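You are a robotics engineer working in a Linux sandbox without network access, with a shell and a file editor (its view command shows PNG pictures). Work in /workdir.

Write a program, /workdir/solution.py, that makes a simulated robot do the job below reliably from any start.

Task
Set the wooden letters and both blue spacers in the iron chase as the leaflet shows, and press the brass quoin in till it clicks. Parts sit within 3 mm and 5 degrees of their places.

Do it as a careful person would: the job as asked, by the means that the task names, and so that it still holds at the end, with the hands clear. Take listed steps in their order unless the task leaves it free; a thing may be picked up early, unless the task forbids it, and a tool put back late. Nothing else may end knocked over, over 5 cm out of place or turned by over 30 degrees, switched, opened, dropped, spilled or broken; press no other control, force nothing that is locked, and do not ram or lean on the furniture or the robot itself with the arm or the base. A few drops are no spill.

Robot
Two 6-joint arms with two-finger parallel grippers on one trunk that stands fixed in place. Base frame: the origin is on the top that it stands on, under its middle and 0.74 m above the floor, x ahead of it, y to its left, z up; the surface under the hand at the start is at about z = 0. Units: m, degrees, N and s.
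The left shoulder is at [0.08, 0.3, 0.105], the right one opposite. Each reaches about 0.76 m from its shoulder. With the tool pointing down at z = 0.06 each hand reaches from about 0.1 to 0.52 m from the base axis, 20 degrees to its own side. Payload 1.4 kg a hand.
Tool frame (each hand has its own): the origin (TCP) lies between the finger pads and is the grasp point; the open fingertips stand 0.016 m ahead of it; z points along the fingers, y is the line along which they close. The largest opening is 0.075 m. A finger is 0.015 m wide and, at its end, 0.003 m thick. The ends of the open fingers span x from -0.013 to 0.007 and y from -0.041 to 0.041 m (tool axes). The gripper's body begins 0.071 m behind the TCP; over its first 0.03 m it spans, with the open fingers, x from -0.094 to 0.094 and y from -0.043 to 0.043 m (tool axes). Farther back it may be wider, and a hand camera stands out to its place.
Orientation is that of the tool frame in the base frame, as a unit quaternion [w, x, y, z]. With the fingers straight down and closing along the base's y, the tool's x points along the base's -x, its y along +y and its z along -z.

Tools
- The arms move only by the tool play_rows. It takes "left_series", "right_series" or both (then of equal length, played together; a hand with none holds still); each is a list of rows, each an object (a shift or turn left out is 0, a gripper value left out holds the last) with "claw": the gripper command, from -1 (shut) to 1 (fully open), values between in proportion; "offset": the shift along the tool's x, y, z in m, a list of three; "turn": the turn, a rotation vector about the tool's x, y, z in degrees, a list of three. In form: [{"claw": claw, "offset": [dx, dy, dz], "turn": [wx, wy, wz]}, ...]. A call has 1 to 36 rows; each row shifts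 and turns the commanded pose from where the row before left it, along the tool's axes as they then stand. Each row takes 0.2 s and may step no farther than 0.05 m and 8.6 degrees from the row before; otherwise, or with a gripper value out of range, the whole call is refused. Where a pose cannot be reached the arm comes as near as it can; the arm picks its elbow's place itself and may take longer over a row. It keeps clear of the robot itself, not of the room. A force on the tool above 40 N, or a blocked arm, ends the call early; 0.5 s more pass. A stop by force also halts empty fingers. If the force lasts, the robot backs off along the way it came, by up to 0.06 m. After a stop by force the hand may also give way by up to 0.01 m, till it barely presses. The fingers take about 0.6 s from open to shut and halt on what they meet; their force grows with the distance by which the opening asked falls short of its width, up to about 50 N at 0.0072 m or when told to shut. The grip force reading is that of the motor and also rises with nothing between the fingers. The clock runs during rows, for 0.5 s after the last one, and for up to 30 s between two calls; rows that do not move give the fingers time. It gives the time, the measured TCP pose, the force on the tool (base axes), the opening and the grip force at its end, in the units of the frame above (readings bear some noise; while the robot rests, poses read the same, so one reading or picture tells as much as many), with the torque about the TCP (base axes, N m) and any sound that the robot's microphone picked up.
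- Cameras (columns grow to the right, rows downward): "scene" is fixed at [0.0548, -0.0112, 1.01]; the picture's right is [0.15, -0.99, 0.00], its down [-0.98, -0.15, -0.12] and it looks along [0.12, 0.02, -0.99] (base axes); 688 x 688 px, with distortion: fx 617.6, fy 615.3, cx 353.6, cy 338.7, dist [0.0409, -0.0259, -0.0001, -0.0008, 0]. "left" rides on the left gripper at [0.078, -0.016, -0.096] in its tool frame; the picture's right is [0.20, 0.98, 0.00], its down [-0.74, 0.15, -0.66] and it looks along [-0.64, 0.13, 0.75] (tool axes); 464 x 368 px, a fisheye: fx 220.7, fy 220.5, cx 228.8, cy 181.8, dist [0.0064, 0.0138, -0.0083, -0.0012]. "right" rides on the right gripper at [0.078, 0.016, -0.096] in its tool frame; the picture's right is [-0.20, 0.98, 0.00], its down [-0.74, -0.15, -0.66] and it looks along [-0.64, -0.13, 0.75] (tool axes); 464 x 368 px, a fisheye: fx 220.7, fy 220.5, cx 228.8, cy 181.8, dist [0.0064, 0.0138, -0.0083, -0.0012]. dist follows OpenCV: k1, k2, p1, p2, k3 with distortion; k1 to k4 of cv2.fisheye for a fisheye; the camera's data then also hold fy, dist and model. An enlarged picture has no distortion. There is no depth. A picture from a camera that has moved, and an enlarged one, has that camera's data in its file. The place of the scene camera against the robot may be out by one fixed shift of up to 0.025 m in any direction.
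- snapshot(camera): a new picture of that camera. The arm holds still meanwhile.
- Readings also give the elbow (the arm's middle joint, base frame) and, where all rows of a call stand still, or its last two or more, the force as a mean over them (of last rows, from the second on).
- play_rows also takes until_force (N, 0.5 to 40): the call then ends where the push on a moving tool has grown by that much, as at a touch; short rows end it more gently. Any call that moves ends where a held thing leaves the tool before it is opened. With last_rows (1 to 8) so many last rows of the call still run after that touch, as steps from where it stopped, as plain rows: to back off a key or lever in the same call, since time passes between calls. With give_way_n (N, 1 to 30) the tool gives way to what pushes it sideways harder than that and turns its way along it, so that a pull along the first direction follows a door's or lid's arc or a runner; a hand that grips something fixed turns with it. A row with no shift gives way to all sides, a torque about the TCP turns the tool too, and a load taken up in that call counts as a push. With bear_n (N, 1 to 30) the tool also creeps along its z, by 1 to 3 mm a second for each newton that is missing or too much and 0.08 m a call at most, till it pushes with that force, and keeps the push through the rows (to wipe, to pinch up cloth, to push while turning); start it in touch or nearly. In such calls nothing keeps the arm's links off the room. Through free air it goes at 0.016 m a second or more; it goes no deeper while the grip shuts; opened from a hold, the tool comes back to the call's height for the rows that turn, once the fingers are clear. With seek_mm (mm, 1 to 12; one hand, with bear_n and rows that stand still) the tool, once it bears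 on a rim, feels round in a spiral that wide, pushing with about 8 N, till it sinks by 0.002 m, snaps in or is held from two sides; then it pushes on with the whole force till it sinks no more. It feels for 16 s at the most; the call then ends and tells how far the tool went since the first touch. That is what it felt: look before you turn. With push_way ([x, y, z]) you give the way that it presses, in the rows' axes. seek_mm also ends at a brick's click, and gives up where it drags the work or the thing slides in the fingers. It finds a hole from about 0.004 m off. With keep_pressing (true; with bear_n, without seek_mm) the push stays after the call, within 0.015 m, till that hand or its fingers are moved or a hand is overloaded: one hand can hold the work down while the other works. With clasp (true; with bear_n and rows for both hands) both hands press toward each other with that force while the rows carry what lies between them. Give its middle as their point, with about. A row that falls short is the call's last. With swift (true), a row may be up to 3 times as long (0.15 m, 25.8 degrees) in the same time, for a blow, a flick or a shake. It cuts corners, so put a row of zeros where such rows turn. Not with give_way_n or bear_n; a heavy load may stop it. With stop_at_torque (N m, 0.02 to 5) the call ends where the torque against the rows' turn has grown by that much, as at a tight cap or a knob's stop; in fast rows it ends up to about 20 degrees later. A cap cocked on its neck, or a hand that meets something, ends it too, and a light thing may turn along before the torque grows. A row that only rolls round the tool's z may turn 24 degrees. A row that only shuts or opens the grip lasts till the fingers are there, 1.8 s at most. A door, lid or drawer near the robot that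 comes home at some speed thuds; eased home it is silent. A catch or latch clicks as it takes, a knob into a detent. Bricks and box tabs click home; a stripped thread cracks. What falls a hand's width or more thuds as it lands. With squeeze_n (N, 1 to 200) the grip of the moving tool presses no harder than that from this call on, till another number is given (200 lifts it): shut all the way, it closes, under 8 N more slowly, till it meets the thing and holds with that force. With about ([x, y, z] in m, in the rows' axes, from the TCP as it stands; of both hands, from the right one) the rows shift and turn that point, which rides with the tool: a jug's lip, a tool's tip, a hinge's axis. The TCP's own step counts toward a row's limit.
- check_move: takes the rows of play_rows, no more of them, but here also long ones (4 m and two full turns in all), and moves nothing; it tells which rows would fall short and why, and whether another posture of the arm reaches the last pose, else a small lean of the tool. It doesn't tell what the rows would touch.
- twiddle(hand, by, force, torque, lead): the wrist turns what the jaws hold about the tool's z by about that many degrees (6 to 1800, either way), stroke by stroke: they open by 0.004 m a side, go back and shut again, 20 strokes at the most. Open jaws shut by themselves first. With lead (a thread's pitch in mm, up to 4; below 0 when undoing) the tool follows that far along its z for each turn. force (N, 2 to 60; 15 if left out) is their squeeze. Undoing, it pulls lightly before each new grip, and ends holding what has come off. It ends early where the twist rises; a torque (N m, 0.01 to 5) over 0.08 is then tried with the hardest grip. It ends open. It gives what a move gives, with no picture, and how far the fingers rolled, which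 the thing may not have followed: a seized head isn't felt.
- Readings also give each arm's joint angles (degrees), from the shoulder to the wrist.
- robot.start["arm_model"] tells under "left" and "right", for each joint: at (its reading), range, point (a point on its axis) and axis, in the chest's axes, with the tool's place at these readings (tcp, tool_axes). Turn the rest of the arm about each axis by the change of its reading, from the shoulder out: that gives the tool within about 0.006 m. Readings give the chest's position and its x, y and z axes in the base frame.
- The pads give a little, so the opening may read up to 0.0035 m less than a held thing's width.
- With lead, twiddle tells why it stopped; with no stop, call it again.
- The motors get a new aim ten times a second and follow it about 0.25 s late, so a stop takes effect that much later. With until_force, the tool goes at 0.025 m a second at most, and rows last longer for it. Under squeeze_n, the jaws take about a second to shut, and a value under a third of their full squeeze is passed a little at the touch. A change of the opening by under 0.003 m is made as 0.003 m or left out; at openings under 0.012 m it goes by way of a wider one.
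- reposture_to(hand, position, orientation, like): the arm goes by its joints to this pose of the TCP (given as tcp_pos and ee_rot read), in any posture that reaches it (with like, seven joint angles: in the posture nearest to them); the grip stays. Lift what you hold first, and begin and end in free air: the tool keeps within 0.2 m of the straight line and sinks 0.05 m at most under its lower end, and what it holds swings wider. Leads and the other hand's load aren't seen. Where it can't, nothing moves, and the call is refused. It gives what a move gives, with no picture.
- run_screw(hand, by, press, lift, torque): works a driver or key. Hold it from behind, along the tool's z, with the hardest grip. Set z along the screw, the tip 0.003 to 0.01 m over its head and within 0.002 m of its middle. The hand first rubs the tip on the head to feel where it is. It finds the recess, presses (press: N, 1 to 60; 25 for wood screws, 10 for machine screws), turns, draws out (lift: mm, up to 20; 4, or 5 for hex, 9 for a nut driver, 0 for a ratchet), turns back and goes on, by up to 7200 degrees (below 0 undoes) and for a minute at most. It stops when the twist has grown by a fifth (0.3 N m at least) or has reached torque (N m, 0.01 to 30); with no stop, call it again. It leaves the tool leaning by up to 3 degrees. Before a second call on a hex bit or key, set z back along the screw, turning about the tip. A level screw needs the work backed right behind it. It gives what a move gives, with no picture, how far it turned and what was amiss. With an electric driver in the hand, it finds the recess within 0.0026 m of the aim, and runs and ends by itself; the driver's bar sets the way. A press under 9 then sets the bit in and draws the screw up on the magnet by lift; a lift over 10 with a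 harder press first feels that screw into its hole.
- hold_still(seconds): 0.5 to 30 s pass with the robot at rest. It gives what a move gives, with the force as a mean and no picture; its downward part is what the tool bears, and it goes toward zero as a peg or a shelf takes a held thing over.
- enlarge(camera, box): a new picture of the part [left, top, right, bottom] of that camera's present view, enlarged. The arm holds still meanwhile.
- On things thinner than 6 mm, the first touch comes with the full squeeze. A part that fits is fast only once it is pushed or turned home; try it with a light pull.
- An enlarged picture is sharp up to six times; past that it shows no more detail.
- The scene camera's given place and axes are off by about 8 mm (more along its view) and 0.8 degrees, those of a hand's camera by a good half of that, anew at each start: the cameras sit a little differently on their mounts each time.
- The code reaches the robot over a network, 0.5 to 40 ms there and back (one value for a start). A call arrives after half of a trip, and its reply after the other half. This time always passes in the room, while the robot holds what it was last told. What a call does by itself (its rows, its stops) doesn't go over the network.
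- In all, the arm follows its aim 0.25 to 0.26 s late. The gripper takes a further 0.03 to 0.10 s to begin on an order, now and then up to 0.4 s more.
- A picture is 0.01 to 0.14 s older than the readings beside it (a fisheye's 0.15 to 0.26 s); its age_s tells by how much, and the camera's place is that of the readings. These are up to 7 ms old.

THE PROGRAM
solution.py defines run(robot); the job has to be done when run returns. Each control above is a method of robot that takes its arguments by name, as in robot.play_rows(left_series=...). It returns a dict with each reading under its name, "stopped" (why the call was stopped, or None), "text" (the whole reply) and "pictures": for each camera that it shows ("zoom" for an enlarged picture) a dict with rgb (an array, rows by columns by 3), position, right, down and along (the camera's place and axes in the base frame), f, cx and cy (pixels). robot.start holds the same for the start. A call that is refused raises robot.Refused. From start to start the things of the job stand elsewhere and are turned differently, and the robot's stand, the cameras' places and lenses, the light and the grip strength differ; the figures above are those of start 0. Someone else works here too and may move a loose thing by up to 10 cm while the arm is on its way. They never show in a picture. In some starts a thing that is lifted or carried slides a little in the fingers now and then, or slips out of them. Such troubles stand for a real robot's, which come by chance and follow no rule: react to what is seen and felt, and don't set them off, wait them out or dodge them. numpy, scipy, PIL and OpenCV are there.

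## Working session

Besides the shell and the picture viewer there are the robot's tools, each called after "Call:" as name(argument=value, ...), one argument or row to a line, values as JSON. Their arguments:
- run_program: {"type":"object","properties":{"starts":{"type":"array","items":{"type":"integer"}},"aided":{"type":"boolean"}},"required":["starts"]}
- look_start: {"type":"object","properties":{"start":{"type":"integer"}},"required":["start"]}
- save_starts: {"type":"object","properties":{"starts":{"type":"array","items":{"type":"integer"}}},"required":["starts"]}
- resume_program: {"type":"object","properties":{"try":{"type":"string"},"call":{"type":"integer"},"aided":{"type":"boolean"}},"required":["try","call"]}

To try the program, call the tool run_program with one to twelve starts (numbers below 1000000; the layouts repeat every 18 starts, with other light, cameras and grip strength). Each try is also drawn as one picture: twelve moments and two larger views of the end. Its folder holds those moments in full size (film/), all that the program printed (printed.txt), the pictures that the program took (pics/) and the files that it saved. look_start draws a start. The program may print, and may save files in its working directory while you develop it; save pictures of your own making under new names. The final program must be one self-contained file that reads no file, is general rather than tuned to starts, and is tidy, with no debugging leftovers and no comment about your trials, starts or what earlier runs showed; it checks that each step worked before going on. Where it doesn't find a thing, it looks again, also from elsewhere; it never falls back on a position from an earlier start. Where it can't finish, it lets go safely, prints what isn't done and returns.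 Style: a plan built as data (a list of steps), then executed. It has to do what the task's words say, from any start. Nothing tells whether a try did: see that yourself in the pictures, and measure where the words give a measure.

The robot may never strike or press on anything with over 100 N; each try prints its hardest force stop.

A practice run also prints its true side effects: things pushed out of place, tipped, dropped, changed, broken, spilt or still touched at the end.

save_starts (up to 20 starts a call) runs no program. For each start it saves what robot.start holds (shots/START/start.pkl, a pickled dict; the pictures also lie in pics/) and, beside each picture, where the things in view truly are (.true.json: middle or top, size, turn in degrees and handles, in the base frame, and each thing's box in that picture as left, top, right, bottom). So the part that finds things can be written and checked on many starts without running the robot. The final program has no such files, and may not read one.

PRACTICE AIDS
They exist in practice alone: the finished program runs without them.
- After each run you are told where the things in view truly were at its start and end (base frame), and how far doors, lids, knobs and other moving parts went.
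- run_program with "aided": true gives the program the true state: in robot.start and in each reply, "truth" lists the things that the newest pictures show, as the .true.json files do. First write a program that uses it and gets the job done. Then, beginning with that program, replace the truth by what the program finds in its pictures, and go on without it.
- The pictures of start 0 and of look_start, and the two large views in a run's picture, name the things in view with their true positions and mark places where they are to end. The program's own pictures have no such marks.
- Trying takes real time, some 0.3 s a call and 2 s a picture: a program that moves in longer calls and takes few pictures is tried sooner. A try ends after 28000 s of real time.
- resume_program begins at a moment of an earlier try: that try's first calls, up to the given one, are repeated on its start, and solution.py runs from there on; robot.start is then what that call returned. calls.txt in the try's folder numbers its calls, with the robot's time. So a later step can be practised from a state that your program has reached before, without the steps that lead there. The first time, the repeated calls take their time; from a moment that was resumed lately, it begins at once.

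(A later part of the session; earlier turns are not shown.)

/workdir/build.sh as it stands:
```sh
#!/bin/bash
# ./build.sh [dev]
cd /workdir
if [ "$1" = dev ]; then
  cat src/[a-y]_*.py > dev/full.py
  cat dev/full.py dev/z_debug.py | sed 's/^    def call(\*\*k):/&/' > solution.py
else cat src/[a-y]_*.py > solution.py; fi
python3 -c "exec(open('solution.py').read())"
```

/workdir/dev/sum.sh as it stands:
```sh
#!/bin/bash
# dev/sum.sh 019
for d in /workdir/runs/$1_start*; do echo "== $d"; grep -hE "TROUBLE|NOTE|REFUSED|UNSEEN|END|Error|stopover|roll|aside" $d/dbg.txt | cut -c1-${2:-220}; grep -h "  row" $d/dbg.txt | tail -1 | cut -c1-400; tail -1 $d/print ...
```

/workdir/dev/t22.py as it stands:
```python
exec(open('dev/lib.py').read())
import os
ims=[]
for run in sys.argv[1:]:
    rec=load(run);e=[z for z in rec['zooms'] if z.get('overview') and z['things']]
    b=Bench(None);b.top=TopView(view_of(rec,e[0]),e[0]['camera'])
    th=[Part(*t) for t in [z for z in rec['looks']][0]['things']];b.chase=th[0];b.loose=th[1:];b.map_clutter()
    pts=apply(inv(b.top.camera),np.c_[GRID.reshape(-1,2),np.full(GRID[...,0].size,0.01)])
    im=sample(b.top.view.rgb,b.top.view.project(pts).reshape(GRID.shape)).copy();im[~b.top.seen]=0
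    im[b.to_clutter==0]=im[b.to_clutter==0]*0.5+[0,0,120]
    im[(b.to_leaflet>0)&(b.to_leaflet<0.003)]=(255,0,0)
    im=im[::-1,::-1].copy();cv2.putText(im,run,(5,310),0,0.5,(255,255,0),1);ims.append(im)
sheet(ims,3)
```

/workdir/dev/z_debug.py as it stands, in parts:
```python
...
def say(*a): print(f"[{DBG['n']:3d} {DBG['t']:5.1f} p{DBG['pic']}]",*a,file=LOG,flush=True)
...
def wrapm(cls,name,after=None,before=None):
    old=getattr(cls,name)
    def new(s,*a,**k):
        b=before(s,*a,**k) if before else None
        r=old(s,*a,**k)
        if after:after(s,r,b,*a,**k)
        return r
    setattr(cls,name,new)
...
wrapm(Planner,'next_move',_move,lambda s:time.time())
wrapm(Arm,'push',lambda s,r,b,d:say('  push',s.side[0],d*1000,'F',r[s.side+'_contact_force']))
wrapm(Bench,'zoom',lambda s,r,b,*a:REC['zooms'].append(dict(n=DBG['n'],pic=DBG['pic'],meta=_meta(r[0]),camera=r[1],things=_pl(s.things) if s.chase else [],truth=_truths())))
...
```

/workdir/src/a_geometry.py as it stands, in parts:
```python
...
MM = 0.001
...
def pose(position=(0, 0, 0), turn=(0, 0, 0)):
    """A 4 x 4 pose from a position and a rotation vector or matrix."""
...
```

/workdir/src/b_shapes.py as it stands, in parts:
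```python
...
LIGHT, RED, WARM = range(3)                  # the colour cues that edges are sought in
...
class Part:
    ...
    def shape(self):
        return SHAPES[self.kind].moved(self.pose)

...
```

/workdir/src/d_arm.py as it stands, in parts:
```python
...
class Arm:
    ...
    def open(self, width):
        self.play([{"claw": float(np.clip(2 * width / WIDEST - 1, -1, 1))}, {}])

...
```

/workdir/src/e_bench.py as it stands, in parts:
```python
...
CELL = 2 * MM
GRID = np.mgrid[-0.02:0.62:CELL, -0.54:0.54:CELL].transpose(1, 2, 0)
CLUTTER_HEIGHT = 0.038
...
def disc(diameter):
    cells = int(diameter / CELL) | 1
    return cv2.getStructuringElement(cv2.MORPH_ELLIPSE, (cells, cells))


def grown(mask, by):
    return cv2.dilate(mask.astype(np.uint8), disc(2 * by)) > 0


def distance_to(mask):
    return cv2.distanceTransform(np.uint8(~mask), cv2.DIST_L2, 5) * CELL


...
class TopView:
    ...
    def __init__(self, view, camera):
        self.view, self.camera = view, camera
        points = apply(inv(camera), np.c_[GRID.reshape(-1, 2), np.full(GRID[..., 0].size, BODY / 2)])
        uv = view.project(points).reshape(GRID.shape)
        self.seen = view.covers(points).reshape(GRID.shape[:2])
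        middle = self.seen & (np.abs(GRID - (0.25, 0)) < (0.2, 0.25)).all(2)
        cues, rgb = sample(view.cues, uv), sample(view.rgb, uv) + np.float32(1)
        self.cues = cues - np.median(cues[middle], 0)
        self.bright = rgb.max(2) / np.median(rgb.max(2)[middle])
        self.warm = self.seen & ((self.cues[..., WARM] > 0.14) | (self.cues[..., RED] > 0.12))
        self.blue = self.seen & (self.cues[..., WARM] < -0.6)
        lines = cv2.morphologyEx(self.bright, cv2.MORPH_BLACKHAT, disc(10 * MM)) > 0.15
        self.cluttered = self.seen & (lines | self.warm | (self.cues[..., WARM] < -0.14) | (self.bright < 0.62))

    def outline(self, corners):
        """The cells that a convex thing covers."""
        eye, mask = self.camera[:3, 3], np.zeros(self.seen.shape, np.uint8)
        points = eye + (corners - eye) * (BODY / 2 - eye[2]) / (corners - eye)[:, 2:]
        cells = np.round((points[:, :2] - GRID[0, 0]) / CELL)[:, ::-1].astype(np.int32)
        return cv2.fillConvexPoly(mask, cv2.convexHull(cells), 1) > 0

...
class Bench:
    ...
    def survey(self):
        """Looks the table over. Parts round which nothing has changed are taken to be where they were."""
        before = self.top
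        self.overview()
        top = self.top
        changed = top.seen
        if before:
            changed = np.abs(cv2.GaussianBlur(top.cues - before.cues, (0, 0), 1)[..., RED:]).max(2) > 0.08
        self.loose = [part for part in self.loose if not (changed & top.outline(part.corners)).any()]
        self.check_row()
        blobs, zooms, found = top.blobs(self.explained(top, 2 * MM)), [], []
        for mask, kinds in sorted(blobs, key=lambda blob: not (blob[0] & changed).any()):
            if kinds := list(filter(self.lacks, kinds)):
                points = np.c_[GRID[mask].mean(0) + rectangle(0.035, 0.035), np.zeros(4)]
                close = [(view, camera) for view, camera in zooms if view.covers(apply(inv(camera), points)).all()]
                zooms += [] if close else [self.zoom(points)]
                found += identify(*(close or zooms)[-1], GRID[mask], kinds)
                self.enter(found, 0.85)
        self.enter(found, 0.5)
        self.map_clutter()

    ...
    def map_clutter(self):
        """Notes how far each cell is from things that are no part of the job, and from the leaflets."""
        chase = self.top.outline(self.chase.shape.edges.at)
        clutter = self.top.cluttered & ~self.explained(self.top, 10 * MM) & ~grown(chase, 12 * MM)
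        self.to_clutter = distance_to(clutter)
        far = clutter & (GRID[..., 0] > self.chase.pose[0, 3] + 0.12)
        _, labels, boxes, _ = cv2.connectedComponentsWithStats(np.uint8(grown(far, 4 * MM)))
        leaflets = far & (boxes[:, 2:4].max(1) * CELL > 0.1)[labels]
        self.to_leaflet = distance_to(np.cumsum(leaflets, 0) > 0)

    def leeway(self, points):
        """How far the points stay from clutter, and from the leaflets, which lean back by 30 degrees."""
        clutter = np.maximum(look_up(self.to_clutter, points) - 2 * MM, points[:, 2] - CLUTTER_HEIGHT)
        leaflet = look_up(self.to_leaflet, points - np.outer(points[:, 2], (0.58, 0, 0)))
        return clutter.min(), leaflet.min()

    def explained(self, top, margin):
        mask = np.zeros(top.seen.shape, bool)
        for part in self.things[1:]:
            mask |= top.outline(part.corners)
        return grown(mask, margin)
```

View /workdir/pics/a.png

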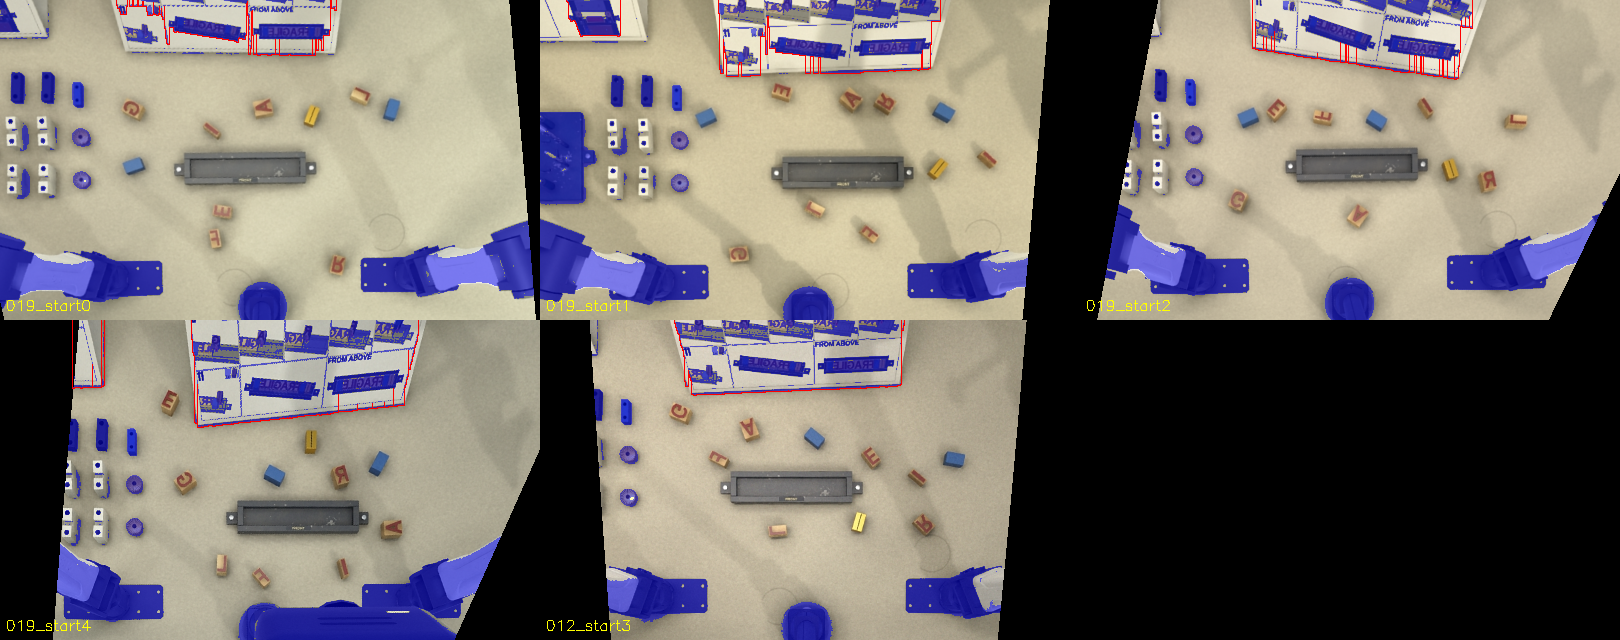

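```bash
cd /workdir && python3 - <<'E'
p='src/e_bench.py';s=open(p).read()
s=s.replace("GRID = np.mgrid[-0.02:0.62:CELL","GRID = np.mgrid[-0.02:0.7:CELL")
s=s.replace('''        lines = cv2.morphologyEx(self.bright, cv2.MORPH_BLACKHAT, disc(10 * MM)) > 0.15
        self.cluttered = self.seen & (lines | self.warm | (self.cues[..., WARM] < -0.14) | (self.bright < 0.62))
''','''        self.lines = self.seen * cv2.morphologyEx(self.bright, cv2.MORPH_BLACKHAT, disc(10 * MM))
        self.cluttered = (self.lines > 0.15) | self.warm | self.seen & ((self.cues[..., WARM] < -0.11) | (self.bright < 0.62))
''')
a=s.index('        chase = self.top.outline(self.chase.shape.edges.at)');b=s.index('    def leeway(')
s=s[:a]+'''        top = self.top
        rest = ~self.explained(top, 10 * MM) & ~grown(top.outline(self.chase.shape.edges.at), 12 * MM)
        self.to_clutter = distance_to(top.cluttered & rest)
        print_ = (top.lines > 0.08) & rest & (GRID[..., 0] > self.chase.pose[0, 3] + 0.14)
        _, labels, boxes, _ = cv2.connectedComponentsWithStats(np.uint8(grown(print_, 6 * MM)))
        leaflets = np.zeros(rest.shape, np.uint8)
        for label in 1 + np.flatnonzero(boxes[1:, 2:4].max(1) * CELL > 0.11):
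            cv2.fillConvexPoly(leaflets, cv2.convexHull(cv2.findNonZero(np.uint8(print_ & (labels == label)))), 1)
        self.to_leaflet = distance_to(np.cumsum(leaflets, 0) > 0)

'''.replace('print_','ink')+s[b:]
open(p,'w').write(s)
E
python3 dev/t22.py 019_start0 019_start1 019_start2 019_start4 012_start3
```

```text
(no output)
```

View /workdir/pics/a.png

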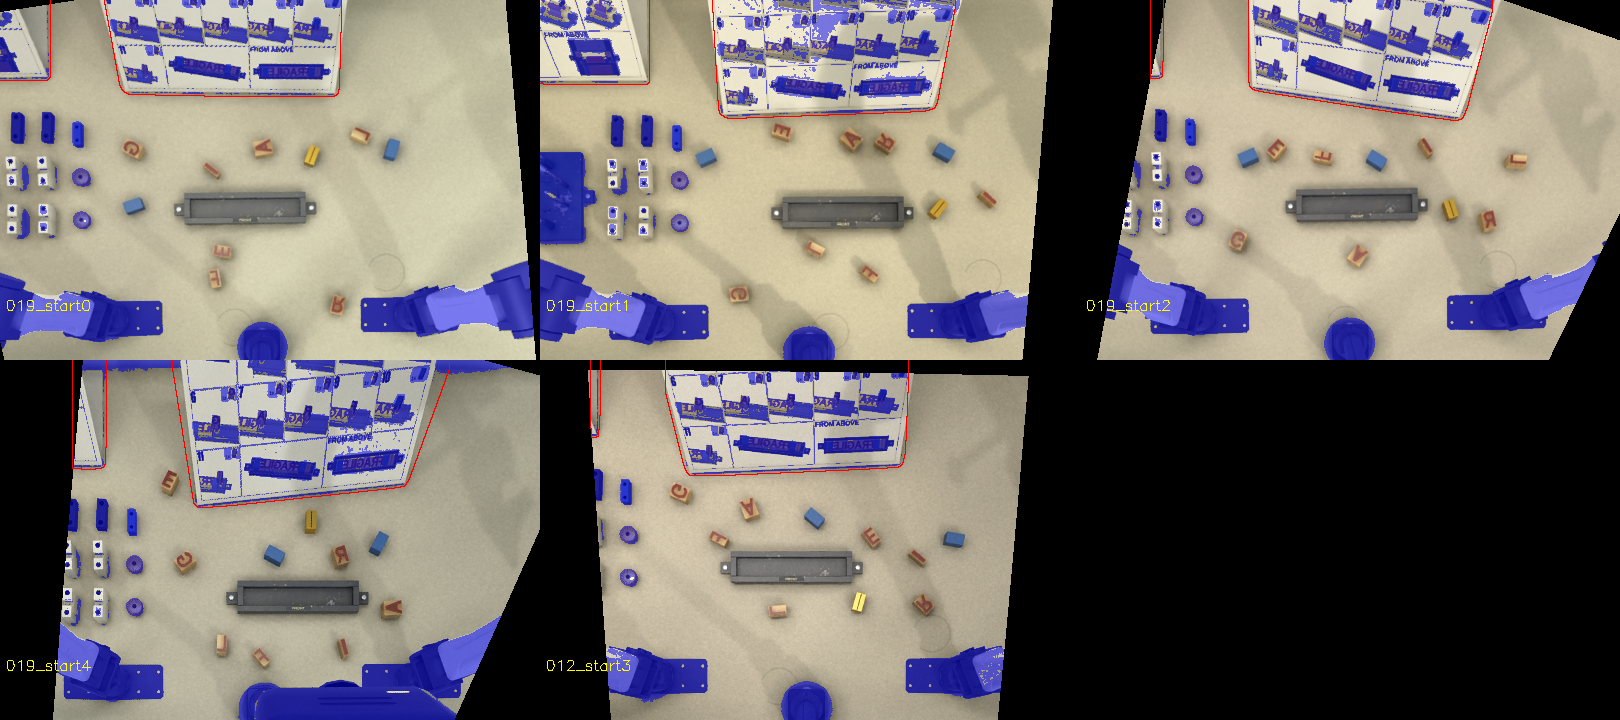

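```bash
cd /workdir && python3 - <<'E'
p='src/e_bench.py';s=open(p).read()
s=s.replace("(GRID[..., 0] > self.chase.pose[0, 3] + 0.14)","(np.abs(GRID[..., 0] - self.chase.pose[0, 3] - 0.26) < 0.12)").replace("-0.02:0.7:CELL","-0.02:0.68:CELL")
open(p,'w').write(s)
p='dev/z_debug.py';s=open(p).read()
s=s.replace("wrapm(Arm,'push'","wrapm(Planner,'route',lambda s,r,b,*a:r and say('  via',len(r)))\nwrapm(Arm,'push'")
open(p,'w').write(s)
E
./build.sh dev
```

```text
(no output)
```

Call:
run_program(
  starts=[2,4,5,6,7,8],
  aided=true,
)

```text
start 2: the program ran to its end; ended at 606 s after 425 calls; force stops 0; side effects: none; picture: runs/020_start2/film.png
truly, at the start (base frame, m): blue spacer middle [0.373, 0.196, 0.01], turned -157.0 degrees; letter e block middle [0.387, 0.138, 0.012], turned 46.0 degrees; letter l block middle [0.357, -0.338, 0.012], turned 175.0 degrees; letter i block middle [0.387, -0.158, 0.012], turned -57.0 degrees; letter g block middle [0.208, 0.218, 0.012], turned 66.0 degrees; letter a block middle [0.174, -0.021, 0.012], turned 54.0 degrees; letter r block middle [0.24, -0.28, 0.012], turned -79.0 degrees; letter f block middle [0.371, 0.046, 0.012], turned 168.0 degrees; blue spacer middle [0.364, -0.06, 0.01], turned 146.0 degrees; spring quoin middle [0.264, -0.206, 0.01], turned -73.0 degrees; paper fence middle [0.427, 0.31, 0.008], turned -90.0 degrees; thumb nut middle [0.342, 0.305, 0.008], turned -90.0 degrees; bearing block middle [0.348, 0.37, 0.018], turned -88.0 degrees; bearing cap middle [0.442, 0.37, 0.008], turned -93.0 degrees; bearing block middle [0.348, 0.43, 0.018], turned -88.0 degrees; thumb nut middle [0.257, 0.305, 0.008], turned -90.0 degrees
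truly, at the end (base frame, m): blue spacer middle [0.277, 0.078, 0.016], turned 90.0 degrees; letter e block middle [0.277, 0.056, 0.018], turned -90.0 degrees; letter l block middle [0.277, 0.036, 0.018], turned -90.0 degrees; letter i block middle [0.277, 0.02, 0.018], turned -90.0 degrees; letter g block middle [0.277, 0.0, 0.018], turned -90.0 degrees; letter a block middle [0.277, -0.028, 0.018], turned -90.0 degrees; letter r block middle [0.277, -0.055, 0.018], turned -90.0 degrees; letter f block middle [0.277, -0.076, 0.018], turned -90.0 degrees; blue spacer middle [0.277, -0.097, 0.016], turned -90.0 degrees; spring quoin middle [0.277, -0.119, 0.016], turned -89.0 degrees; bearing block middle [0.256, 0.43, 0.018], turned -92.0 degrees; bearing block middle [0.256, 0.37, 0.018], turned -92.0 degrees; bearing block middle [0.348, 0.43, 0.018], turned -88.0 degrees; bearing block middle [0.348, 0.37, 0.018], turned -88.0 degrees; thumb nut middle [0.257, 0.305, 0.008], turned -90.0 degrees; bearing cap middle [0.442, 0.43, 0.008], turned -93.0 degrees
Done.

start 4: the program ran to its end; ended at 658 s after 478 calls; force stops 0; side effects: none; picture: runs/020_start4/film.png
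truly, at the start (base frame, m): blue spacer middle [0.309, -0.024, 0.01], turned 151.0 degrees; letter e block middle [0.454, 0.184, 0.012], turned 64.0 degrees; letter l block middle [0.13, 0.082, 0.012], turned -93.0 degrees; letter i block middle [0.123, -0.159, 0.012], turned 105.0 degrees; letter g block middle [0.296, 0.154, 0.012], turned -143.0 degrees; letter a block middle [0.201, -0.257, 0.012], turned 3.0 degrees; letter r block middle [0.306, -0.154, 0.012], turned -74.0 degrees; letter f block middle [0.104, 0.004, 0.012], turned -50.0 degrees; blue spacer middle [0.333, -0.233, 0.01], turned 62.0 degrees; spring quoin middle [0.377, -0.096, 0.01], turned -91.0 degrees; bearing cap middle [0.392, 0.32, 0.008], turned -93.0 degrees; paper fence middle [0.377, 0.26, 0.008], turned -90.0 degrees; bearing cap middle [0.392, 0.38, 0.008], turned -93.0 degrees; bearing block middle [0.298, 0.32, 0.018], turned -88.0 degrees; thumb nut middle [0.292, 0.255, 0.008], turned -90.0 degrees; bearing block middle [0.298, 0.38, 0.018], turned -88.0 degrees
truly, at the end (base frame, m): blue spacer middle [0.227, 0.028, 0.016], turned 90.0 degrees; letter e block middle [0.227, 0.006, 0.018], turned -90.0 degrees; letter l block middle [0.227, -0.014, 0.018], turned -90.0 degrees; letter i block middle [0.227, -0.03, 0.018], turned 90.0 degrees; letter g block middle [0.227, -0.05, 0.018], turned -90.0 degrees; letter a block middle [0.227, -0.078, 0.018], turned -90.0 degrees; letter r block middle [0.227, -0.105, 0.018], turned -90.0 degrees; letter f block middle [0.227, -0.127, 0.018], turned -90.0 degrees; blue spacer middle [0.227, -0.147, 0.016], turned 90.0 degrees; spring quoin middle [0.227, -0.169, 0.016], turned -90.0 degrees; bearing block middle [0.206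, 0.38, 0.018], turned -92.0 degrees; bearing block middle [0.298, 0.38, 0.018], turned -88.0 degrees; bearing block middle [0.206, 0.32, 0.018], turned -92.0 degrees; bearing block middle [0.298, 0.32, 0.018], turned -88.0 degrees; bearing cap middle [0.392, 0.38, 0.008], turned -93.0 degrees; thumb nut middle [0.207, 0.255, 0.008], turned -90.0 degrees
Done.

start 5: the program ran to its end; ended at 748 s after 538 calls; force stops 0; side effects: none; picture: runs/020_start5/film.png
truly, at the start (base frame, m): blue spacer middle [0.135, 0.197, 0.01], turned 162.0 degrees; letter e block middle [0.302, 0.343, 0.012], turned 100.0 degrees; letter l block middle [0.326, -0.164, 0.012], turned 140.0 degrees; letter i block middle [0.348, 0.129, 0.012], turned -50.0 degrees; letter g block middle [0.182, 0.112, 0.012], turned -62.0 degrees; letter a block middle [0.187, 0.195, 0.012], turned 15.0 degrees; letter r block middle [0.159, 0.031, 0.012], turned 92.0 degrees; letter f block middle [0.403, 0.402, 0.012], turned -119.0 degrees; blue spacer middle [0.373, -0.017, 0.01], turned 17.0 degrees; spring quoin middle [0.295, -0.042, 0.01], turned 82.0 degrees; paper fence middle [0.427, 0.46, 0.008], turned -90.0 degrees; thumb nut middle [0.342, 0.455, 0.008], turned -90.0 degrees; leaflet middle [0.583, 0.167, 0.133], turned -84.0 degrees; thumb nut middle [0.257, 0.455, 0.008], turned -90.0 degrees; bearing block middle [0.348, 0.52, 0.018], turned -88.0 degrees; bearing cap middle [0.442, 0.52, 0.008], turned -93.0 degrees
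truly, at the end (base frame, m): blue spacer middle [0.277, 0.053, 0.016], turned 90.0 degrees; letter e block middle [0.277, 0.206, 0.018], turned -90.0 degrees; letter l block middle [0.277, 0.186, 0.018], turned -90.0 degrees; letter i block middle [0.277, 0.17, 0.018], turned -90.0 degrees; letter g block middle [0.277, 0.15, 0.018], turned -90.0 degrees; letter a block middle [0.277, 0.122, 0.018], turned -90.0 degrees; letter r block middle [0.277, 0.095, 0.018], turned -90.0 degrees; letter f block middle [0.277, 0.073, 0.018], turned -90.0 degrees; blue spacer middle [0.277, 0.228, 0.016], turned -90.0 degrees; spring quoin middle [0.277, 0.031, 0.016], turned 90.0 degrees; thumb nut middle [0.257, 0.455, 0.008], turned -90.0 degrees; bearing block middle [0.348, 0.58, 0.018], turned -88.0 degrees; bearing block middle [0.348, 0.52, 0.018], turned -88.0 degrees; thumb nut middle [0.342, 0.455, 0.008], turned -90.0 degrees; bearing cap middle [0.442, 0.58, 0.008], turned -93.0 degrees; bearing cap middle [0.442, 0.52, 0.008], turned -93.0 degrees
Done.

start 6: the program ran to its end; ended at 700 s after 516 calls; force stops 0; side effects: none; picture: runs/020_start6/film.png
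truly, at the start (base frame, m): blue spacer middle [0.388, 0.019, 0.01], turned 19.0 degrees; letter e block middle [0.233, -0.163, 0.012], turned 48.0 degrees; letter l block middle [0.324, 0.196, 0.012], turned -38.0 degrees; letter i block middle [0.355, -0.108, 0.012], turned -151.0 degrees; letter g block middle [0.399, 0.111, 0.012], turned -71.0 degrees; letter a block middle [0.171, -0.015, 0.012], turned -23.0 degrees; letter r block middle [0.29, -0.207, 0.012], turned 70.0 degrees; letter f block middle [0.373, 0.281, 0.012], turned 19.0 degrees; blue spacer middle [0.44, -0.072, 0.01], turned 82.0 degrees; spring quoin middle [0.28, -0.27, 0.01], turned -164.0 degrees; paper fence middle [0.427, 0.36, 0.008], turned -90.0 degrees; thumb nut middle [0.342, 0.355, 0.008], turned -90.0 degrees; bearing block middle [0.348, 0.42, 0.018], turned -88.0 degrees; bearing cap middle [0.442, 0.42, 0.008], turned -93.0 degrees; thumb nut middle [0.257, 0.355, 0.008], turned -90.0 degrees; bearing block middle [0.256, 0.42, 0.018], turned -92.0 degrees
truly, at the end (base frame, m): blue spacer middle [0.277, 0.128, 0.016], turned -90.0 degrees; letter e block middle [0.277, 0.106, 0.018], turned -90.0 degrees; letter l block middle [0.277, 0.086, 0.018], turned -90.0 degrees; letter i block middle [0.277, 0.07, 0.018], turned -90.0 degrees; letter g block middle [0.277, 0.05, 0.018], turned -90.0 degrees; letter a block middle [0.277, 0.022, 0.018], turned -90.0 degrees; letter r block middle [0.277, -0.005, 0.018], turned -90.0 degrees; letter f block middle [0.277, -0.026, 0.018], turned -90.0 degrees; blue spacer middle [0.277, -0.046, 0.016], turned 90.0 degrees; spring quoin middle [0.277, -0.069, 0.016], turned -90.0 degrees; thumb nut middle [0.257, 0.355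, 0.008], turned -90.0 degrees; thumb nut middle [0.342, 0.355, 0.008], turned -90.0 degrees; paper fence middle [0.427, 0.36, 0.008], turned -90.0 degrees
set the R in place 7: the R is not where it was
set the R in place 7: the R is not where it was
Done.

start 7: the program ran to its end; ended at 248 s after 349 calls; force stops 0; side effects: none; picture: runs/020_start7/film.png
truly, at the start (base frame, m): blue spacer middle [0.302, 0.012, 0.01], turned -76.0 degrees; letter e block middle [0.276, 0.255, 0.012], turned -119.0 degrees; letter l block middle [0.273, -0.299, 0.012], turned -76.0 degrees; letter i block middle [0.335, 0.341, 0.012], turned 131.0 degrees; letter g block middle [0.396, 0.244, 0.012], turned 114.0 degrees; letter a block middle [0.343, -0.182, 0.012], turned 48.0 degrees; letter r block middle [0.353, 0.157, 0.012], turned -6.0 degrees; letter f block middle [0.389, 0.071, 0.012], turned 158.0 degrees; blue spacer middle [0.361, 0.017, 0.01], turned 116.0 degrees; spring quoin middle [0.288, -0.108, 0.01], turned -111.0 degrees; paper fence middle [0.377, 0.41, 0.008], turned -90.0 degrees; thumb nut middle [0.292, 0.405, 0.008], turned -90.0 degrees; bearing cap middle [0.392, 0.47, 0.008], turned -93.0 degrees; bearing block middle [0.298, 0.47, 0.018], turned -88.0 degrees; thumb nut middle [0.207, 0.405, 0.008], turned -90.0 degrees; bearing cap middle [0.392, 0.53, 0.008], turned -93.0 degrees
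truly, at the end (base frame, m): blue spacer middle [0.227, 0.178, 0.016], turned -90.0 degrees; letter e block middle [0.227, 0.155, 0.017], turned 90.0 degrees; letter l block middle [0.227, 0.133, 0.018], turned -90.0 degrees; letter i block middle [0.335, 0.341, 0.012], turned 131.0 degrees; letter g block middle [0.396, 0.244, 0.012], turned 114.0 degrees; letter a block middle [0.343, -0.182, 0.012], turned 48.0 degrees; letter r block middle [0.353, 0.157, 0.012], turned -6.0 degrees; letter f block middle [0.389, 0.071, 0.012], turned 158.0 degrees; blue spacer middle [0.361, 0.017, 0.01], turned 116.0 degrees; spring quoin middle [0.288, -0.108, 0.01], turned -111.0 degrees; bearing block middle [0.206, 0.47, 0.018], turned -92.0 degrees; bearing block middle [0.298, 0.47, 0.018], turned -88.0 degrees; thumb nut middle [0.207, 0.405, 0.008], turned -90.0 degrees; thumb nut middle [0.292, 0.405, 0.008], turned -90.0 degrees; bearing cap middle [0.392, 0.47, 0.008], turned -93.0 degrees; paper fence middle [0.377, 0.41, 0.008], turned -90.0 degrees
set the E in place 2: the E was not found
set the E in place 2: the E was not found
set the E in place 2: the E was not found
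set the E in place 2: the E was not found
set the E in place 2: the E was not found
set the E in place 2: the E was not found
set the E in place 2: the E was not found
set the E in place 2: the E was not found
set the E in place 2: the E was not found
set the E in place 2: the E was not found
set the E in place 2: the E was not found
Not done: set the E in place 2, set the L in place 3, set the I in place 4, set the G in place 5, set the A in place 6, set the R in place 7, set the F in place 8, set the spacer in place 9, set the quoin in place 10, press the quoin in

start 8: the program ran to its end; ended at 710 s after 504 calls; force stops 0; side effects: none; picture: runs/020_start8/film.png
truly, at the start (base frame, m): blue spacer middle [0.088, 0.1, 0.01], turned 138.0 degrees; letter e block middle [0.458, 0.308, 0.012], turned 72.0 degrees; letter l block middle [0.381, -0.203, 0.012], turned 80.0 degrees; letter i block middle [0.193, -0.084, 0.012], turned 30.0 degrees; letter g block middle [0.341, 0.187, 0.012], turned -44.0 degrees; letter a block middle [0.194, 0.168, 0.012], turned 129.0 degrees; letter r block middle [0.198, -0.022, 0.012], turned 111.0 degrees; letter f block middle [0.263, 0.223, 0.012], turned 135.0 degrees; blue spacer middle [0.262, -0.197, 0.01], turned 6.0 degrees; spring quoin middle [0.377, -0.297, 0.01], turned -20.0 degrees; paper fence middle [0.427, 0.36, 0.008], turned -90.0 degrees; thumb nut middle [0.342, 0.355, 0.008], turned -90.0 degrees; bearing block middle [0.348, 0.42, 0.018], turned -88.0 degrees; bearing cap middle [0.442, 0.42, 0.008], turned -93.0 degrees; thumb nut middle [0.257, 0.355, 0.008], turned -90.0 degrees; bearing block middle [0.256, 0.42, 0.018], turned -92.0 degrees
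truly, at the end (base frame, m): blue spacer middle [0.277, 0.128, 0.016], turned 90.0 degrees; letter e block middle [0.277, 0.106, 0.018], turned -90.0 degrees; letter l block middle [0.277, 0.086, 0.018], turned -90.0 degrees; letter i block middle [0.277, 0.07, 0.018], turned 90.0 degrees; letter g block middle [0.277, 0.05, 0.018], turned -90.0 degrees; letter a block middle [0.277, 0.022, 0.018], turned -90.0 degrees; letter r block middle [0.277, -0.005, 0.018], turned -90.0 degrees; letter f block middle [0.277, -0.026, 0.018], turned -90.0 degrees; blue spacer middle [0.277, -0.046, 0.016], turned 90.0 degrees; spring quoin middle [0.277, -0.069, 0.016], turned 91.0 degrees; bearing block middle [0.256, 0.48, 0.018], turned -92.0 degrees; bearing block middle [0.256, 0.42, 0.018], turned -92.0 degrees; bearing block middle [0.348, 0.48, 0.018], turned -88.0 degrees; bearing block middle [0.348, 0.42, 0.018], turned -88.0 degrees; thumb nut middle [0.257, 0.355, 0.008], turned -90.0 degrees; thumb nut middle [0.342, 0.355, 0.008], turned -90.0 degrees
set the spacer in place 9: the spacer is not where it was
Done.
```

```bash
cd /workdir && dev/sum.sh 020 | grep -v "was not found" | awk '!/UNSEEN/ || !s[substr($0,20)]++' | head -70; grep -c via runs/020_*/dbg.txt;  awk -F'[][ ]+' '$2>=70 && $2<=175' runs/020_start7/dbg.txt | grep -v locate| cut -c1-200
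```

```text
== /workdir/runs/020_start2
[207 293.2 p97] PLAN 5 A stopover left cost 0.0 0.0 w 29 from [185.91 -16.89   0.  ] 55 to [186. -16.   0.] 0 t 1.3
[419 595.3 p181] NOTE play_rows None ['heard: snap']
[425 606.4 p183] END 380 22
[425 606.4 p183]   row [('spacer', 0.63, -0.5, 0.3), ('E', 0.83, -0.1, 0.1), ('L', 0.7, -0.2, -0.1), ('I', 0.72, -0.4, -0.4), ('G', 0.86, -0.3, 0.1), ('A', 0.81, -0.6, 0.1), ('R', 0.84, -0.7, 0.2), ('F', 0.93, -0.9, 0.1), ('spacer', 0.92, -0.0, -0.3), ('quoin', 1.0, 0.3, -0.0)]
Done.
== /workdir/runs/020_start4
[224 315.1 p107] PLAN 5 A stopover right cost 4.22 0.0 w 29 from [ 199.19 -244.17    0.  ] 3 to [134. -72.   0.] 180 t 2.9
[321 449.7 p154] PLAN 7 F stopover left cost 1.56 0.56 w 36 from [102.17  16.16   0.  ] -50 to [114.  16.   0.] -90 t 1.3
[472 647.5 p222] NOTE play_rows None ['heard: snap']
[478 658.0 p224] END 500 37
[478 658.0 p224]   row [('spacer', 0.96, 0.4, -0.3), ('E', 0.95, 0.4, 0.3), ('L', 0.81, 0.3, 0.1), ('I', 0.72, 0.1, 0.4), ('G', 0.86, 0.2, -0.1), ('A', 0.82, -0.2, 0.5), ('R', 0.84, -0.2, -0.0), ('F', 1.0, -0.4, -0.2), ('spacer', 0.95, 0.3, 0.1), ('quoin', 1.0, 0.5, -0.0)]
Done.
== /workdir/runs/020_start5
[116 162.9 p62] PLAN 2 L stopover right cost 0.31 0.0 w 36 from [ 344.15 -165.6     0.  ] 141 to [236. -80.   0.] -60 t 1.3
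[294 398.0 p143] PLAN 6 R stopover right cost 0.0 0.0 w 36 from [175.11  29.23   0.  ] 92 to [176.  30.   0.] -30 t 1.2
[365 486.2 p180] PLAN 7 F stopover left cost 0.75 0.0 w 18 from [417.45 402.48   0.  ] -118 to [204.  94.   0.] 180 t 1.6
[429 582.1 p206] PLAN 8 spacer stopover right cost 4.83 2.25 w 36 from [150.27 195.09   0.  ] 163 to [170. 104.   0.] 150 t 2.6
[532 736.6 p244] NOTE play_rows None ['heard: snap']
[538 747.5 p246] END 492 39
[538 747.5 p246]   row [('spacer', 0.93, -0.0, 0.2), ('E', 0.93, -0.1, -0.4), ('L', 0.67, -0.2, -0.5), ('I', 0.72, -0.3, -0.2), ('G', 0.82, -0.3, 0.0), ('A', 0.75, -0.6, 0.2), ('R', 0.83, -0.6, -0.3), ('F', 0.78, -0.5, -0.0), ('spacer', 0.96, -0.7, -0.1), ('quoin', 0.73, 0.2, -0.0)]
Done.
== /workdir/runs/020_start6
[254 347.9 p118] PLAN 6 R stopover right cost 0.27 0.0 w 25 from [ 279.95 -193.33    0.  ] 70 to [ 180. -102.    0.] 120 t 1.0
[295 396.9 p141] TROUBLE the R is not where it was
[300 404.8 p144] PLAN 6 R stopover left cost 4.18 2.25 w 25 from [ 141.18 -180.72    0.  ] 120 to [ 170. -104.    0.] -150 t 2.3
[306 420.0 p146] TROUBLE the R is not where it was
[324 431.6 p161] PLAN 6 R stopover left cost 4.35 0.56 w 36 from [ 141.17 -180.73    0.  ] 120 to [ 170. -104.    0.] 150 t 2.2
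[510 688.5 p241] NOTE play_rows None ['heard: snap']
[516 699.8 p243] END 511 39
[516 699.8 p243]   row [('spacer', 0.97, -0.0, 0.3), ('E', 0.98, 0.3, 0.1), ('L', 0.75, 0.2, 0.3), ('I', 0.74, 0.1, 0.4), ('G', 0.84, 0.1, 0.4), ('A', 0.72, -0.1, 0.2), ('R', 0.87, -0.1, -0.2), ('F', 1.0, -0.4, -0.1), ('spacer', 0.9, 0.3, 0.3), ('quoin', 0.99, 0.6, 0.2)]
Done.
== /workdir/runs/020_start7
[173 216.4 p94]   UNSEEN [('letter e block', [0.227, 0.155, 0.017], 90.0, 90)]
[189 216.4 p110]   UNSEEN [('letter e block', [0.227, 0.155, 0.017], 90.0, 90)]
[349 216.4 p270] END 348 44
[349 216.4 p270]   row [('spacer', 0.55, 0.1, -0.3)]
Not done: set the E in place 2, set the L in place 3, set the I in place 4, set the G in place 5, set the A in place 6, set the R in place 7, set the F in place 8, set the spacer in place 9, set the q
== /workdir/runs/020_start8
[219 307.1 p101] PLAN 5 A stopover right cost 1.23 0.56 w 29 from [188.   169.61   0.  ] 129 to [174. 104.   0.] 180 t 1.5
[284 396.3 p133] PLAN 6 R stopover left cost 0.02 0.0 w 25 from [192.73 -21.     0.  ] 111 to [182. -20.   0.] 0 t 1.5
[354 487.3 p167] PLAN 7 F stopover left cost 0.34 0.0 w 18 from [257.2  225.12   0.  ] 135 to [180. 102.   0.] 180 t 1.4
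[420 582.6 p198] TROUBLE the spacer is not where it was
[498 698.3 p227] NOTE play_rows None ['heard: snap']
[504 709.6 p229] END 475 32
[504 709.6 p229]   row [('spacer', 0.97, -0.4, 0.4), ('E', 0.99, 0.2, 0.1), ('L', 0.75, 0.1, -0.1), ('I', 0.59, -0.0, 0.4), ('G', 0.88, 0.0, 0.4), ('A', 0.82, -0.3, 0.1), ('R', 0.88, -0.4, 0.3), ('F', 1.0, -0.7, 0.4), ('spacer', 0.99, -0.0, 0.2), ('quoin', 0.99, 0.3, 0.1)]
Done.
runs/020_start2/dbg.txt:0
runs/020_start4/dbg.txt:3
runs/020_start5/dbg.txt:1
runs/020_start6/dbg.txt:1
runs/020_start7/dbg.txt:0
runs/020_start8/dbg.txt:0
[ 70  91.1 p43]   held spacer 1.0 slid [0. 0. 0. 0. 0. 0.] in chase [-93.78  -0.98  31.24] [ 0.3  -0.46  0.2 ] TRUE err [ 0.16 -0.91  0.24] yaw 0.0 tilt 1
[ 71  93.3 p43]   go l [226.5  164.61  45.95] miss [-0.2   0.22 -1.19 -0.01  0.16  0.19] F [0.1, 0.5, 0.9]
[ 72  93.3 p44]   held spacer 1.0 slid [0. 0. 0. 0. 0. 0.] in chase [-92.91  -0.05  17.11] [-0.11 -0.04  0.17] TRUE err [ 0.16 -0.84  0.11] yaw 0.0 tilt 1
[ 73  95.5 p44]   go l [226.5  164.61  33.55] miss [-0.33  0.54  0.5  -0.56 -0.48  0.15] F [0.6, -0.7, 3.2]
[ 74  95.5 p45]   held spacer 1.0 slid [0. 0. 0. 0. 0. 0.] in chase [-93.42   0.05   6.48] [ 0.53 -0.51  0.18] TRUE err [ 0.15 -0.26  0.48] yaw 0.0 tilt 1
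[ 75  97.7 p45]   go l [226.52 171.11  34.25] miss [ 1.   -1.14  0.06 -0.4   0.19 -0.14] F [-1.5, -1.5, 0.9]
[ 76  97.7 p46]   held spacer 1.0 slid [0. 0. 0. 0. 0. 0.] in chase [-97.12   0.66   6.43] [-0.25 -0.61 -0.12] TRUE err [ 0.91 -0.54  0.43] yaw -0.3 tilt 1
[ 77  99.3 p46]   push l [0.01 2.5  0.  ] F [-0.1, -2.3, 2.1]
[ 78  99.3 p47]   held spacer 1.0 slid [0. 0. 0. 0. 0. 0.] in chase [-97.06   0.69   6.34] [-0.32 -0.71 -0.11] TRUE err [ 0.95 -0.58  0.34] yaw -0.3 tilt 1
[ 79 100.8 p47]   push l [0.01 2.5  0.  ] F [-0.4, -1.9, 0.4]
[ 80 100.8 p48]   held spacer 1.0 slid [0. 0. 0. 0. 0. 0.] in chase [-97.03   0.67   6.45] [-0.58 -1.08 -0.11] TRUE err [ 0.97 -0.55 -0.55] yaw -0.3 tilt 2
[ 81 102.4 p48]   push l [0.01 2.5  0.  ] F [-0.3, -3.9, 0.6]
[ 82 102.4 p49]   held spacer 1.0 slid [0. 0. 0. 0. 0. 0.] in chase [-96.9    0.61   6.82] [-0.81 -1.83 -0.09] TRUE err [ 0.96 -0.55 -0.18] yaw -0.3 tilt 2
[ 83 104.0 p49]   push l [0.01 2.5  0.  ] F [0.3, -3.7, -0.3]
[ 84 104.0 p50]   held spacer 1.0 slid [0. 0. 0. 0. 0. 0.] in chase [-96.9   0.6   6.9] [-0.8  -2.22 -0.14] TRUE err [ 0.94 -0.48 -0.11] yaw -0.3 tilt 3
[ 85 105.6 p50]   go l [227.51 169.67  34.31] miss [-0.13 -0.61 -0.09 -0.18  0.07 -0.02] F [-0.4, -0.8, -0.5]
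[ 86 106.7 p50]   open 48.0 47.9 0.1
[ 87 108.8 p50]   go l [227.33 169.16  73.  ] miss [-2.08  1.54 -1.37  0.22  0.33 -0.03] F [-0.2, -0.4, -2.5]
[ 91 116.5 p52] SURVEY loose [('E', 0.89), ('quoin', 1.0), ('A', 0.89), ('F', 0.96), ('G', 0.89), ('L', 0.82), ('spacer', 0.79), ('R', 0.79), ('I', 0.69)]
[ 91 116.5 p52]   row [('spacer', 0.85, 0.5, -0.5)]
[ 91 116.5 p52] PLAN 1 E direct left cost 0.0 0.0 w 36 from [275.4  243.13   0.  ] -119 to [226.43 139.28   6.  ] -90 t 0.0
[ 92 117.6 p52]   open 48.0 47.9 0.0
[ 94 126.0 p52]   go l [276.86 245.75  73.  ] miss [ 1.39 -1.07  1.67 -0.05 -0.09  0.04] F [2.1, 0.1, 0.5]
[ 95 126.0 p53]   see E [-0.05  0.1   0.    0.    0.    0.33]
[ 96 128.4 p53]   go l [276.79 245.86  43.5 ] miss [-0.06 -0.24 -0.62  0.3  -0.14 -0.08] F [0.3, 0.1, 2.1]
[ 97 128.4 p54]   see E [-0.08  0.02  0.    0.    0.   -0.23]
[ 98 130.6 p54]   go l [276.73 245.88  27.5 ] miss [ 0.13 -0.27 -0.    0.28 -0.08 -0.  ] F [-0.6, -0.5, 0.7]
[ 99 130.6 p55]   see E [ 0.   -0.04  0.    0.    0.    0.07]
[100 132.3 p55]   open 0 35.0 55.2
[101 134.7 p55]   go l [276.57 246.36  73.  ] miss [-0.14 -0.06 -0.31  0.03 -0.04 -0.12] F [-0.6, -0.8, -1.7]
[102 134.7 p56]   held E 1.0 slid [0. 0. 0. 0. 0. 0.] in chase [-174.72   48.24   46.66] [ -0.04  -0.01 -28.75] TRUE err [ 0.68 -0.18  0.06] yaw 0.1 tilt 0
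[103 137.3 p56]   go l [226.44 142.66  73.  ] miss [ 0.62  0.53 -0.15  0.12  0.08 -0.53] F [-0.6, 3.1, -1.7]
[104 137.3 p57]   held E 1.0 slid [0. 0. 0. 0. 0. 0.] in chase [-71.77   0.49  45.96] [-0.12  0.26 -0.66] TRUE err [ 0.65 -0.05  0.36] yaw 0.2 tilt 0
[105 139.5 p57]   go l [226.44 142.66  58.94] miss [ 1.42 -0.86  1.97 -0.75 -0.65  0.14] F [0.8, -0.4, 0.5]
[106 139.5 p58]   held E 1.0 slid [0. 0. 0. 0. 0. 0.] in chase [-69.63   1.8   34.4 ] [ 0.67 -0.7   0.13] TRUE err [ 0.8  -0.   -0.21] yaw -0.0 tilt 1
[107 141.7 p58]   go l [226.44 142.66  44.94] miss [ 0.07  0.51 -0.21 -0.19 -0.21  0.04] F [0.9, -0.9, 1.8]
[108 141.7 p59]   held E 1.0 slid [0. 0. 0. 0. 0. 0.] in chase [-71.     0.4   17.99] [ 0.25 -0.22  0.06] TRUE err [0.48 0.27 0.39] yaw -0.1 tilt 0
[109 143.8 p59]   go l [226.44 142.66  32.54] miss [-0.35  0.88  0.65 -0.15 -0.04  0.07] F [0.1, -0.2, 5.2]
[110 143.8 p60]   held E 1.0 slid [0. 0. 0. 0. 0. 0.] in chase [-70.78  -0.05   6.96] [ 0.16 -0.24 -0.  ] TRUE err [0.05 0.06 0.36] yaw -0.2 tilt 0
[111 146.0 p60]   go l [226.46 149.66  33.24] miss [ 0.7  -1.35  0.79  0.09  0.7   0.1 ] F [-2.0, -0.9, 2.3]
[112 146.0 p61]   held E 1.0 slid [0. 0. 0. 0. 0. 0.] in chase [-75.93   0.5    7.34] [-0.71 -0.01  0.18] TRUE err [ 0.78  0.16 -0.27] yaw 0.0 tilt 1
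[113 147.6 p61]   go l [227.27 148.05  33.87] miss [-0.04  0.02  0.01  0.01  0.01  0.  ] F [-1.4, 0.0, 0.0]
[114 148.8 p61]   open 48.0 47.9 0.0
[115 150.9 p61]   go l [226.12 147.49  73.  ] miss [-0.87  0.11 -0.99 -0.07  0.07 -0.06] F [-0.3, 0.0, -1.8]
[119 158.5 p63] SURVEY loose [('quoin', 1.0), ('A', 0.89), ('F', 0.96), ('G', 0.89), ('L', 0.82), ('spacer', 0.79), ('R', 0.79), ('I', 0.69)]
[119 158.5 p63]   row [('spacer', 0.92, 0.2, -0.5), ('E', 0.85, 0.4, 0.2)]
[119 158.5 p63] PLAN 2 L direct right cost 0.21 0.0 w 36 from [ 271.63 -311.28    0.  ] -77 to [226.37 118.68   6.  ] -90 t 0.0
[120 159.8 p63]   open 48.0 47.9 0.0
[122 167.9 p63]   go r [ 272.32 -314.2    73.  ] miss [0.24 0.61 0.19 0.29 0.29 0.28] F [1.3, 0.4, 0.7]
[123 167.9 p64]   see L [-0.03  0.03  0.    0.    0.   -0.04]
[124 170.3 p64]   go r [ 272.29 -314.17   43.5 ] miss [-0.74  1.27  0.38  0.45  0.64  0.07] F [-0.2, 0.1, 0.6]
[125 170.3 p65]   see L [ 0.   -0.01  0.    0.    0.   -0.42]
[126 172.5 p65]   go r [ 272.27 -314.18   27.5 ] miss [ 0.88  0.4  -0.05  0.27 -0.12 -0.1 ] F [0.4, 0.8, 0.9]
[127 172.5 p66]   see L [ 0.01  0.06  0.    0.    0.   -0.16]
[128 173.6 p66]   open 0 35.0 55.1
[129 175.9 p66]   go r [ 272.01 -314.24   73.  ] miss [ 0.37  0.07 -0.49 -0.04  0.17 -0.01] F [-0.1, -0.8, -2.5]
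[130 175.9 p67]   held L 1.0 slid [0. 0. 0. 0. 0. 0.] in chase [379.66  46.49  45.91] [-0.17  0.   12.8 ] TRUE err [-0.64 -0.55  0.31] yaw -0.4 tilt 0
[131 180.7 p67]   go r [226.36 115.62  73.  ] miss [ 2.06 17.06  1.75  5.73 -1.18  0.01] F [-1.2, -4.2, -1.2]
[132 180.7 p68]   held L 1.0 slid [0. 0. 0. 0. 0. 0.] in chase [-70.27   2.16  46.67] [1.41 5.65 0.27] TRUE err [0.01 1.37 0.01] yaw -0.9 tilt 6
[133 183.1 p68]   go r [226.36 115.62  59.09] miss [ 1.91  8.32 -2.12  1.94 -1.34  0.2 ] F [-0.3, -1.6, -0.5]
[134 183.1 p69]   held L 1.0 slid [0. 0. 0. 0. 0. 0.] in chase [-59.09   2.66  29.12] [1.51 1.8  0.2 ] TRUE err [-0.54  0.96 -0.49] yaw 0.0 tilt 2
[135 185.5 p69]   go r [226.36 115.62  59.09] miss [ 3.53 11.62 -2.79  2.51 -1.73  0.84] F [-1.2, -2.0, -0.7]
[136 185.5 p70]   held L 1.0 slid [0. 0. 0. 0. 0. 0.] in chase [-63.22   4.64  29.42] [1.85 2.57 0.89] TRUE err [-0.61  0.93 -0.19] yaw -0.3 tilt 3
[137 187.7 p70]   go r [226.36 115.62  59.09] miss [ 3.46 11.59 -3.75  2.41 -1.77  0.51] F [2.5, 3.7, 2.0]
[138 187.7 p71]   held L 1.0 slid [0. 0. 0. 0. 0. 0.] in chase [-62.46   4.21  28.98] [1.82 2.36 0.48] TRUE err [-0.05  1.21 -0.64] yaw -0.7 tilt 3
[139 189.9 p71]   go r [226.36 115.62  59.09] miss [ 2.7   9.07 -4.02  1.87 -1.64  0.47] F [-1.4, -3.4, -1.3]
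[140 189.9 p72]   held L 1.0 slid [0. 0. 0. 0. 0. 0.] in chase [-60.62   3.93  28.9 ] [1.79 2.05 0.47] TRUE err [-0.32  1.44 -0.71] yaw -0.7 tilt 3
[141 192.1 p72]   go r [226.36 115.62  45.09] miss [ 0.45 -1.9   4.4  -0.82 -1.15  0.47] F [1.0, 1.9, 0.7]
[142 192.1 p73]   held L 1.0 slid [0. 0. 0. 0. 0. 0.] in chase [-45.95   2.88  23.53] [ 1.25 -1.03  0.17] TRUE err [-0.31  1.38 -1.07] yaw 0.0 tilt 1
[143 194.3 p73]   go r [226.36 115.62  45.09] miss [-0.09  0.7  -2.36 -0.22 -0.25  0.18] F [1.0, 2.6, 0.7]
[144 194.3 p74]   held L 1.0 slid [0. 0. 0. 0. 0. 0.] in chase [-50.01  -0.35  15.35] [ 0.09 -0.36  0.14] TRUE err [-0.3   1.32 -1.25] yaw -0.0 tilt 0
[145 195.9 p74]   go r [226.36 115.62  45.09] miss [ 0.34  2.15  9.43  0.75 -0.55  0.16] F [-1.0, -4.1, -1.4]
[146 195.9 p75]   held L 1.0 slid [0. 0. 0. 0. 0. 0.] in chase [-53.21   0.79  28.42] [0.62 0.96 0.17] TRUE err [-0.26  1.25 -1.18] yaw 0.0 tilt 1
[147 198.1 p75]   go r [226.36 115.62  45.09] miss [ 0.51  3.06  7.06  0.75 -0.53  0.25] F [0.3, 1.9, 1.9]
[148 198.1 p76]   held L 1.0 slid [0. 0. 0. 0. 0. 0.] in chase [-52.16   0.49  24.6 ] [0.38 0.45 0.22] TRUE err [-0.51  1.3  -1.  ] yaw -0.9 tilt 1
[149 200.7 p76]   go r [226.36 115.62  32.69] miss [-1.25 -3.04  1.3  -0.34 -0.19  0.25] F [1.5, 6.0, 3.2]
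[150 200.7 p77]   held L 1.0 slid [0. 0. 0. 0. 0. 0.] in chase [-46.36  -0.46   7.02] [ 0.35 -0.43  0.24] TRUE err [-0.47  0.68 -1.58] yaw -0.9 tilt 0
[151 202.9 p77]   go r [226.38 122.52  33.39] miss [-0.72 -1.84  0.95 -0.54  0.33 -0.49] F [-8.5, -24.8, 4.8]
[152 202.9 p78]   held L 1.0 slid [0. 0. 0. 0. 0. 0.] in chase [-54.92   0.14   7.16] [-0.25 -0.5  -0.52] TRUE err [-0.72  1.25 -1.44] yaw -0.7 tilt 1
[153 204.5 p78]   go r [226.61 120.83  33.88] miss [-0.09  0.3   0.14  0.02  0.02  0.01] F [-5.0, -15.8, 5.5]
[154 205.6 p78]   open 48.0 47.9 0.1
[155 207.7 p78]   go r [226.32 121.5   73.  ] miss [ 5.37 17.75  7.26  8.06 -2.56  0.43] F [-0.7, -0.6, -2.4]
[173 216.4 p94] SURVEY loose [('quoin', 1.0), ('A', 0.89), ('F', 0.96), ('G', 0.89), ('spacer', 0.79), ('R', 0.79), ('I', 0.69), ('L', 0.76)]
[173 216.4 p94]   row [('spacer', 0.95, 0.1, -0.3)]
[173 216.4 p94]   UNSEEN [('letter e block', [0.227, 0.155, 0.017], 90.0, 90)]
[173 216.4 p94] TROUBLE the E was not found
```

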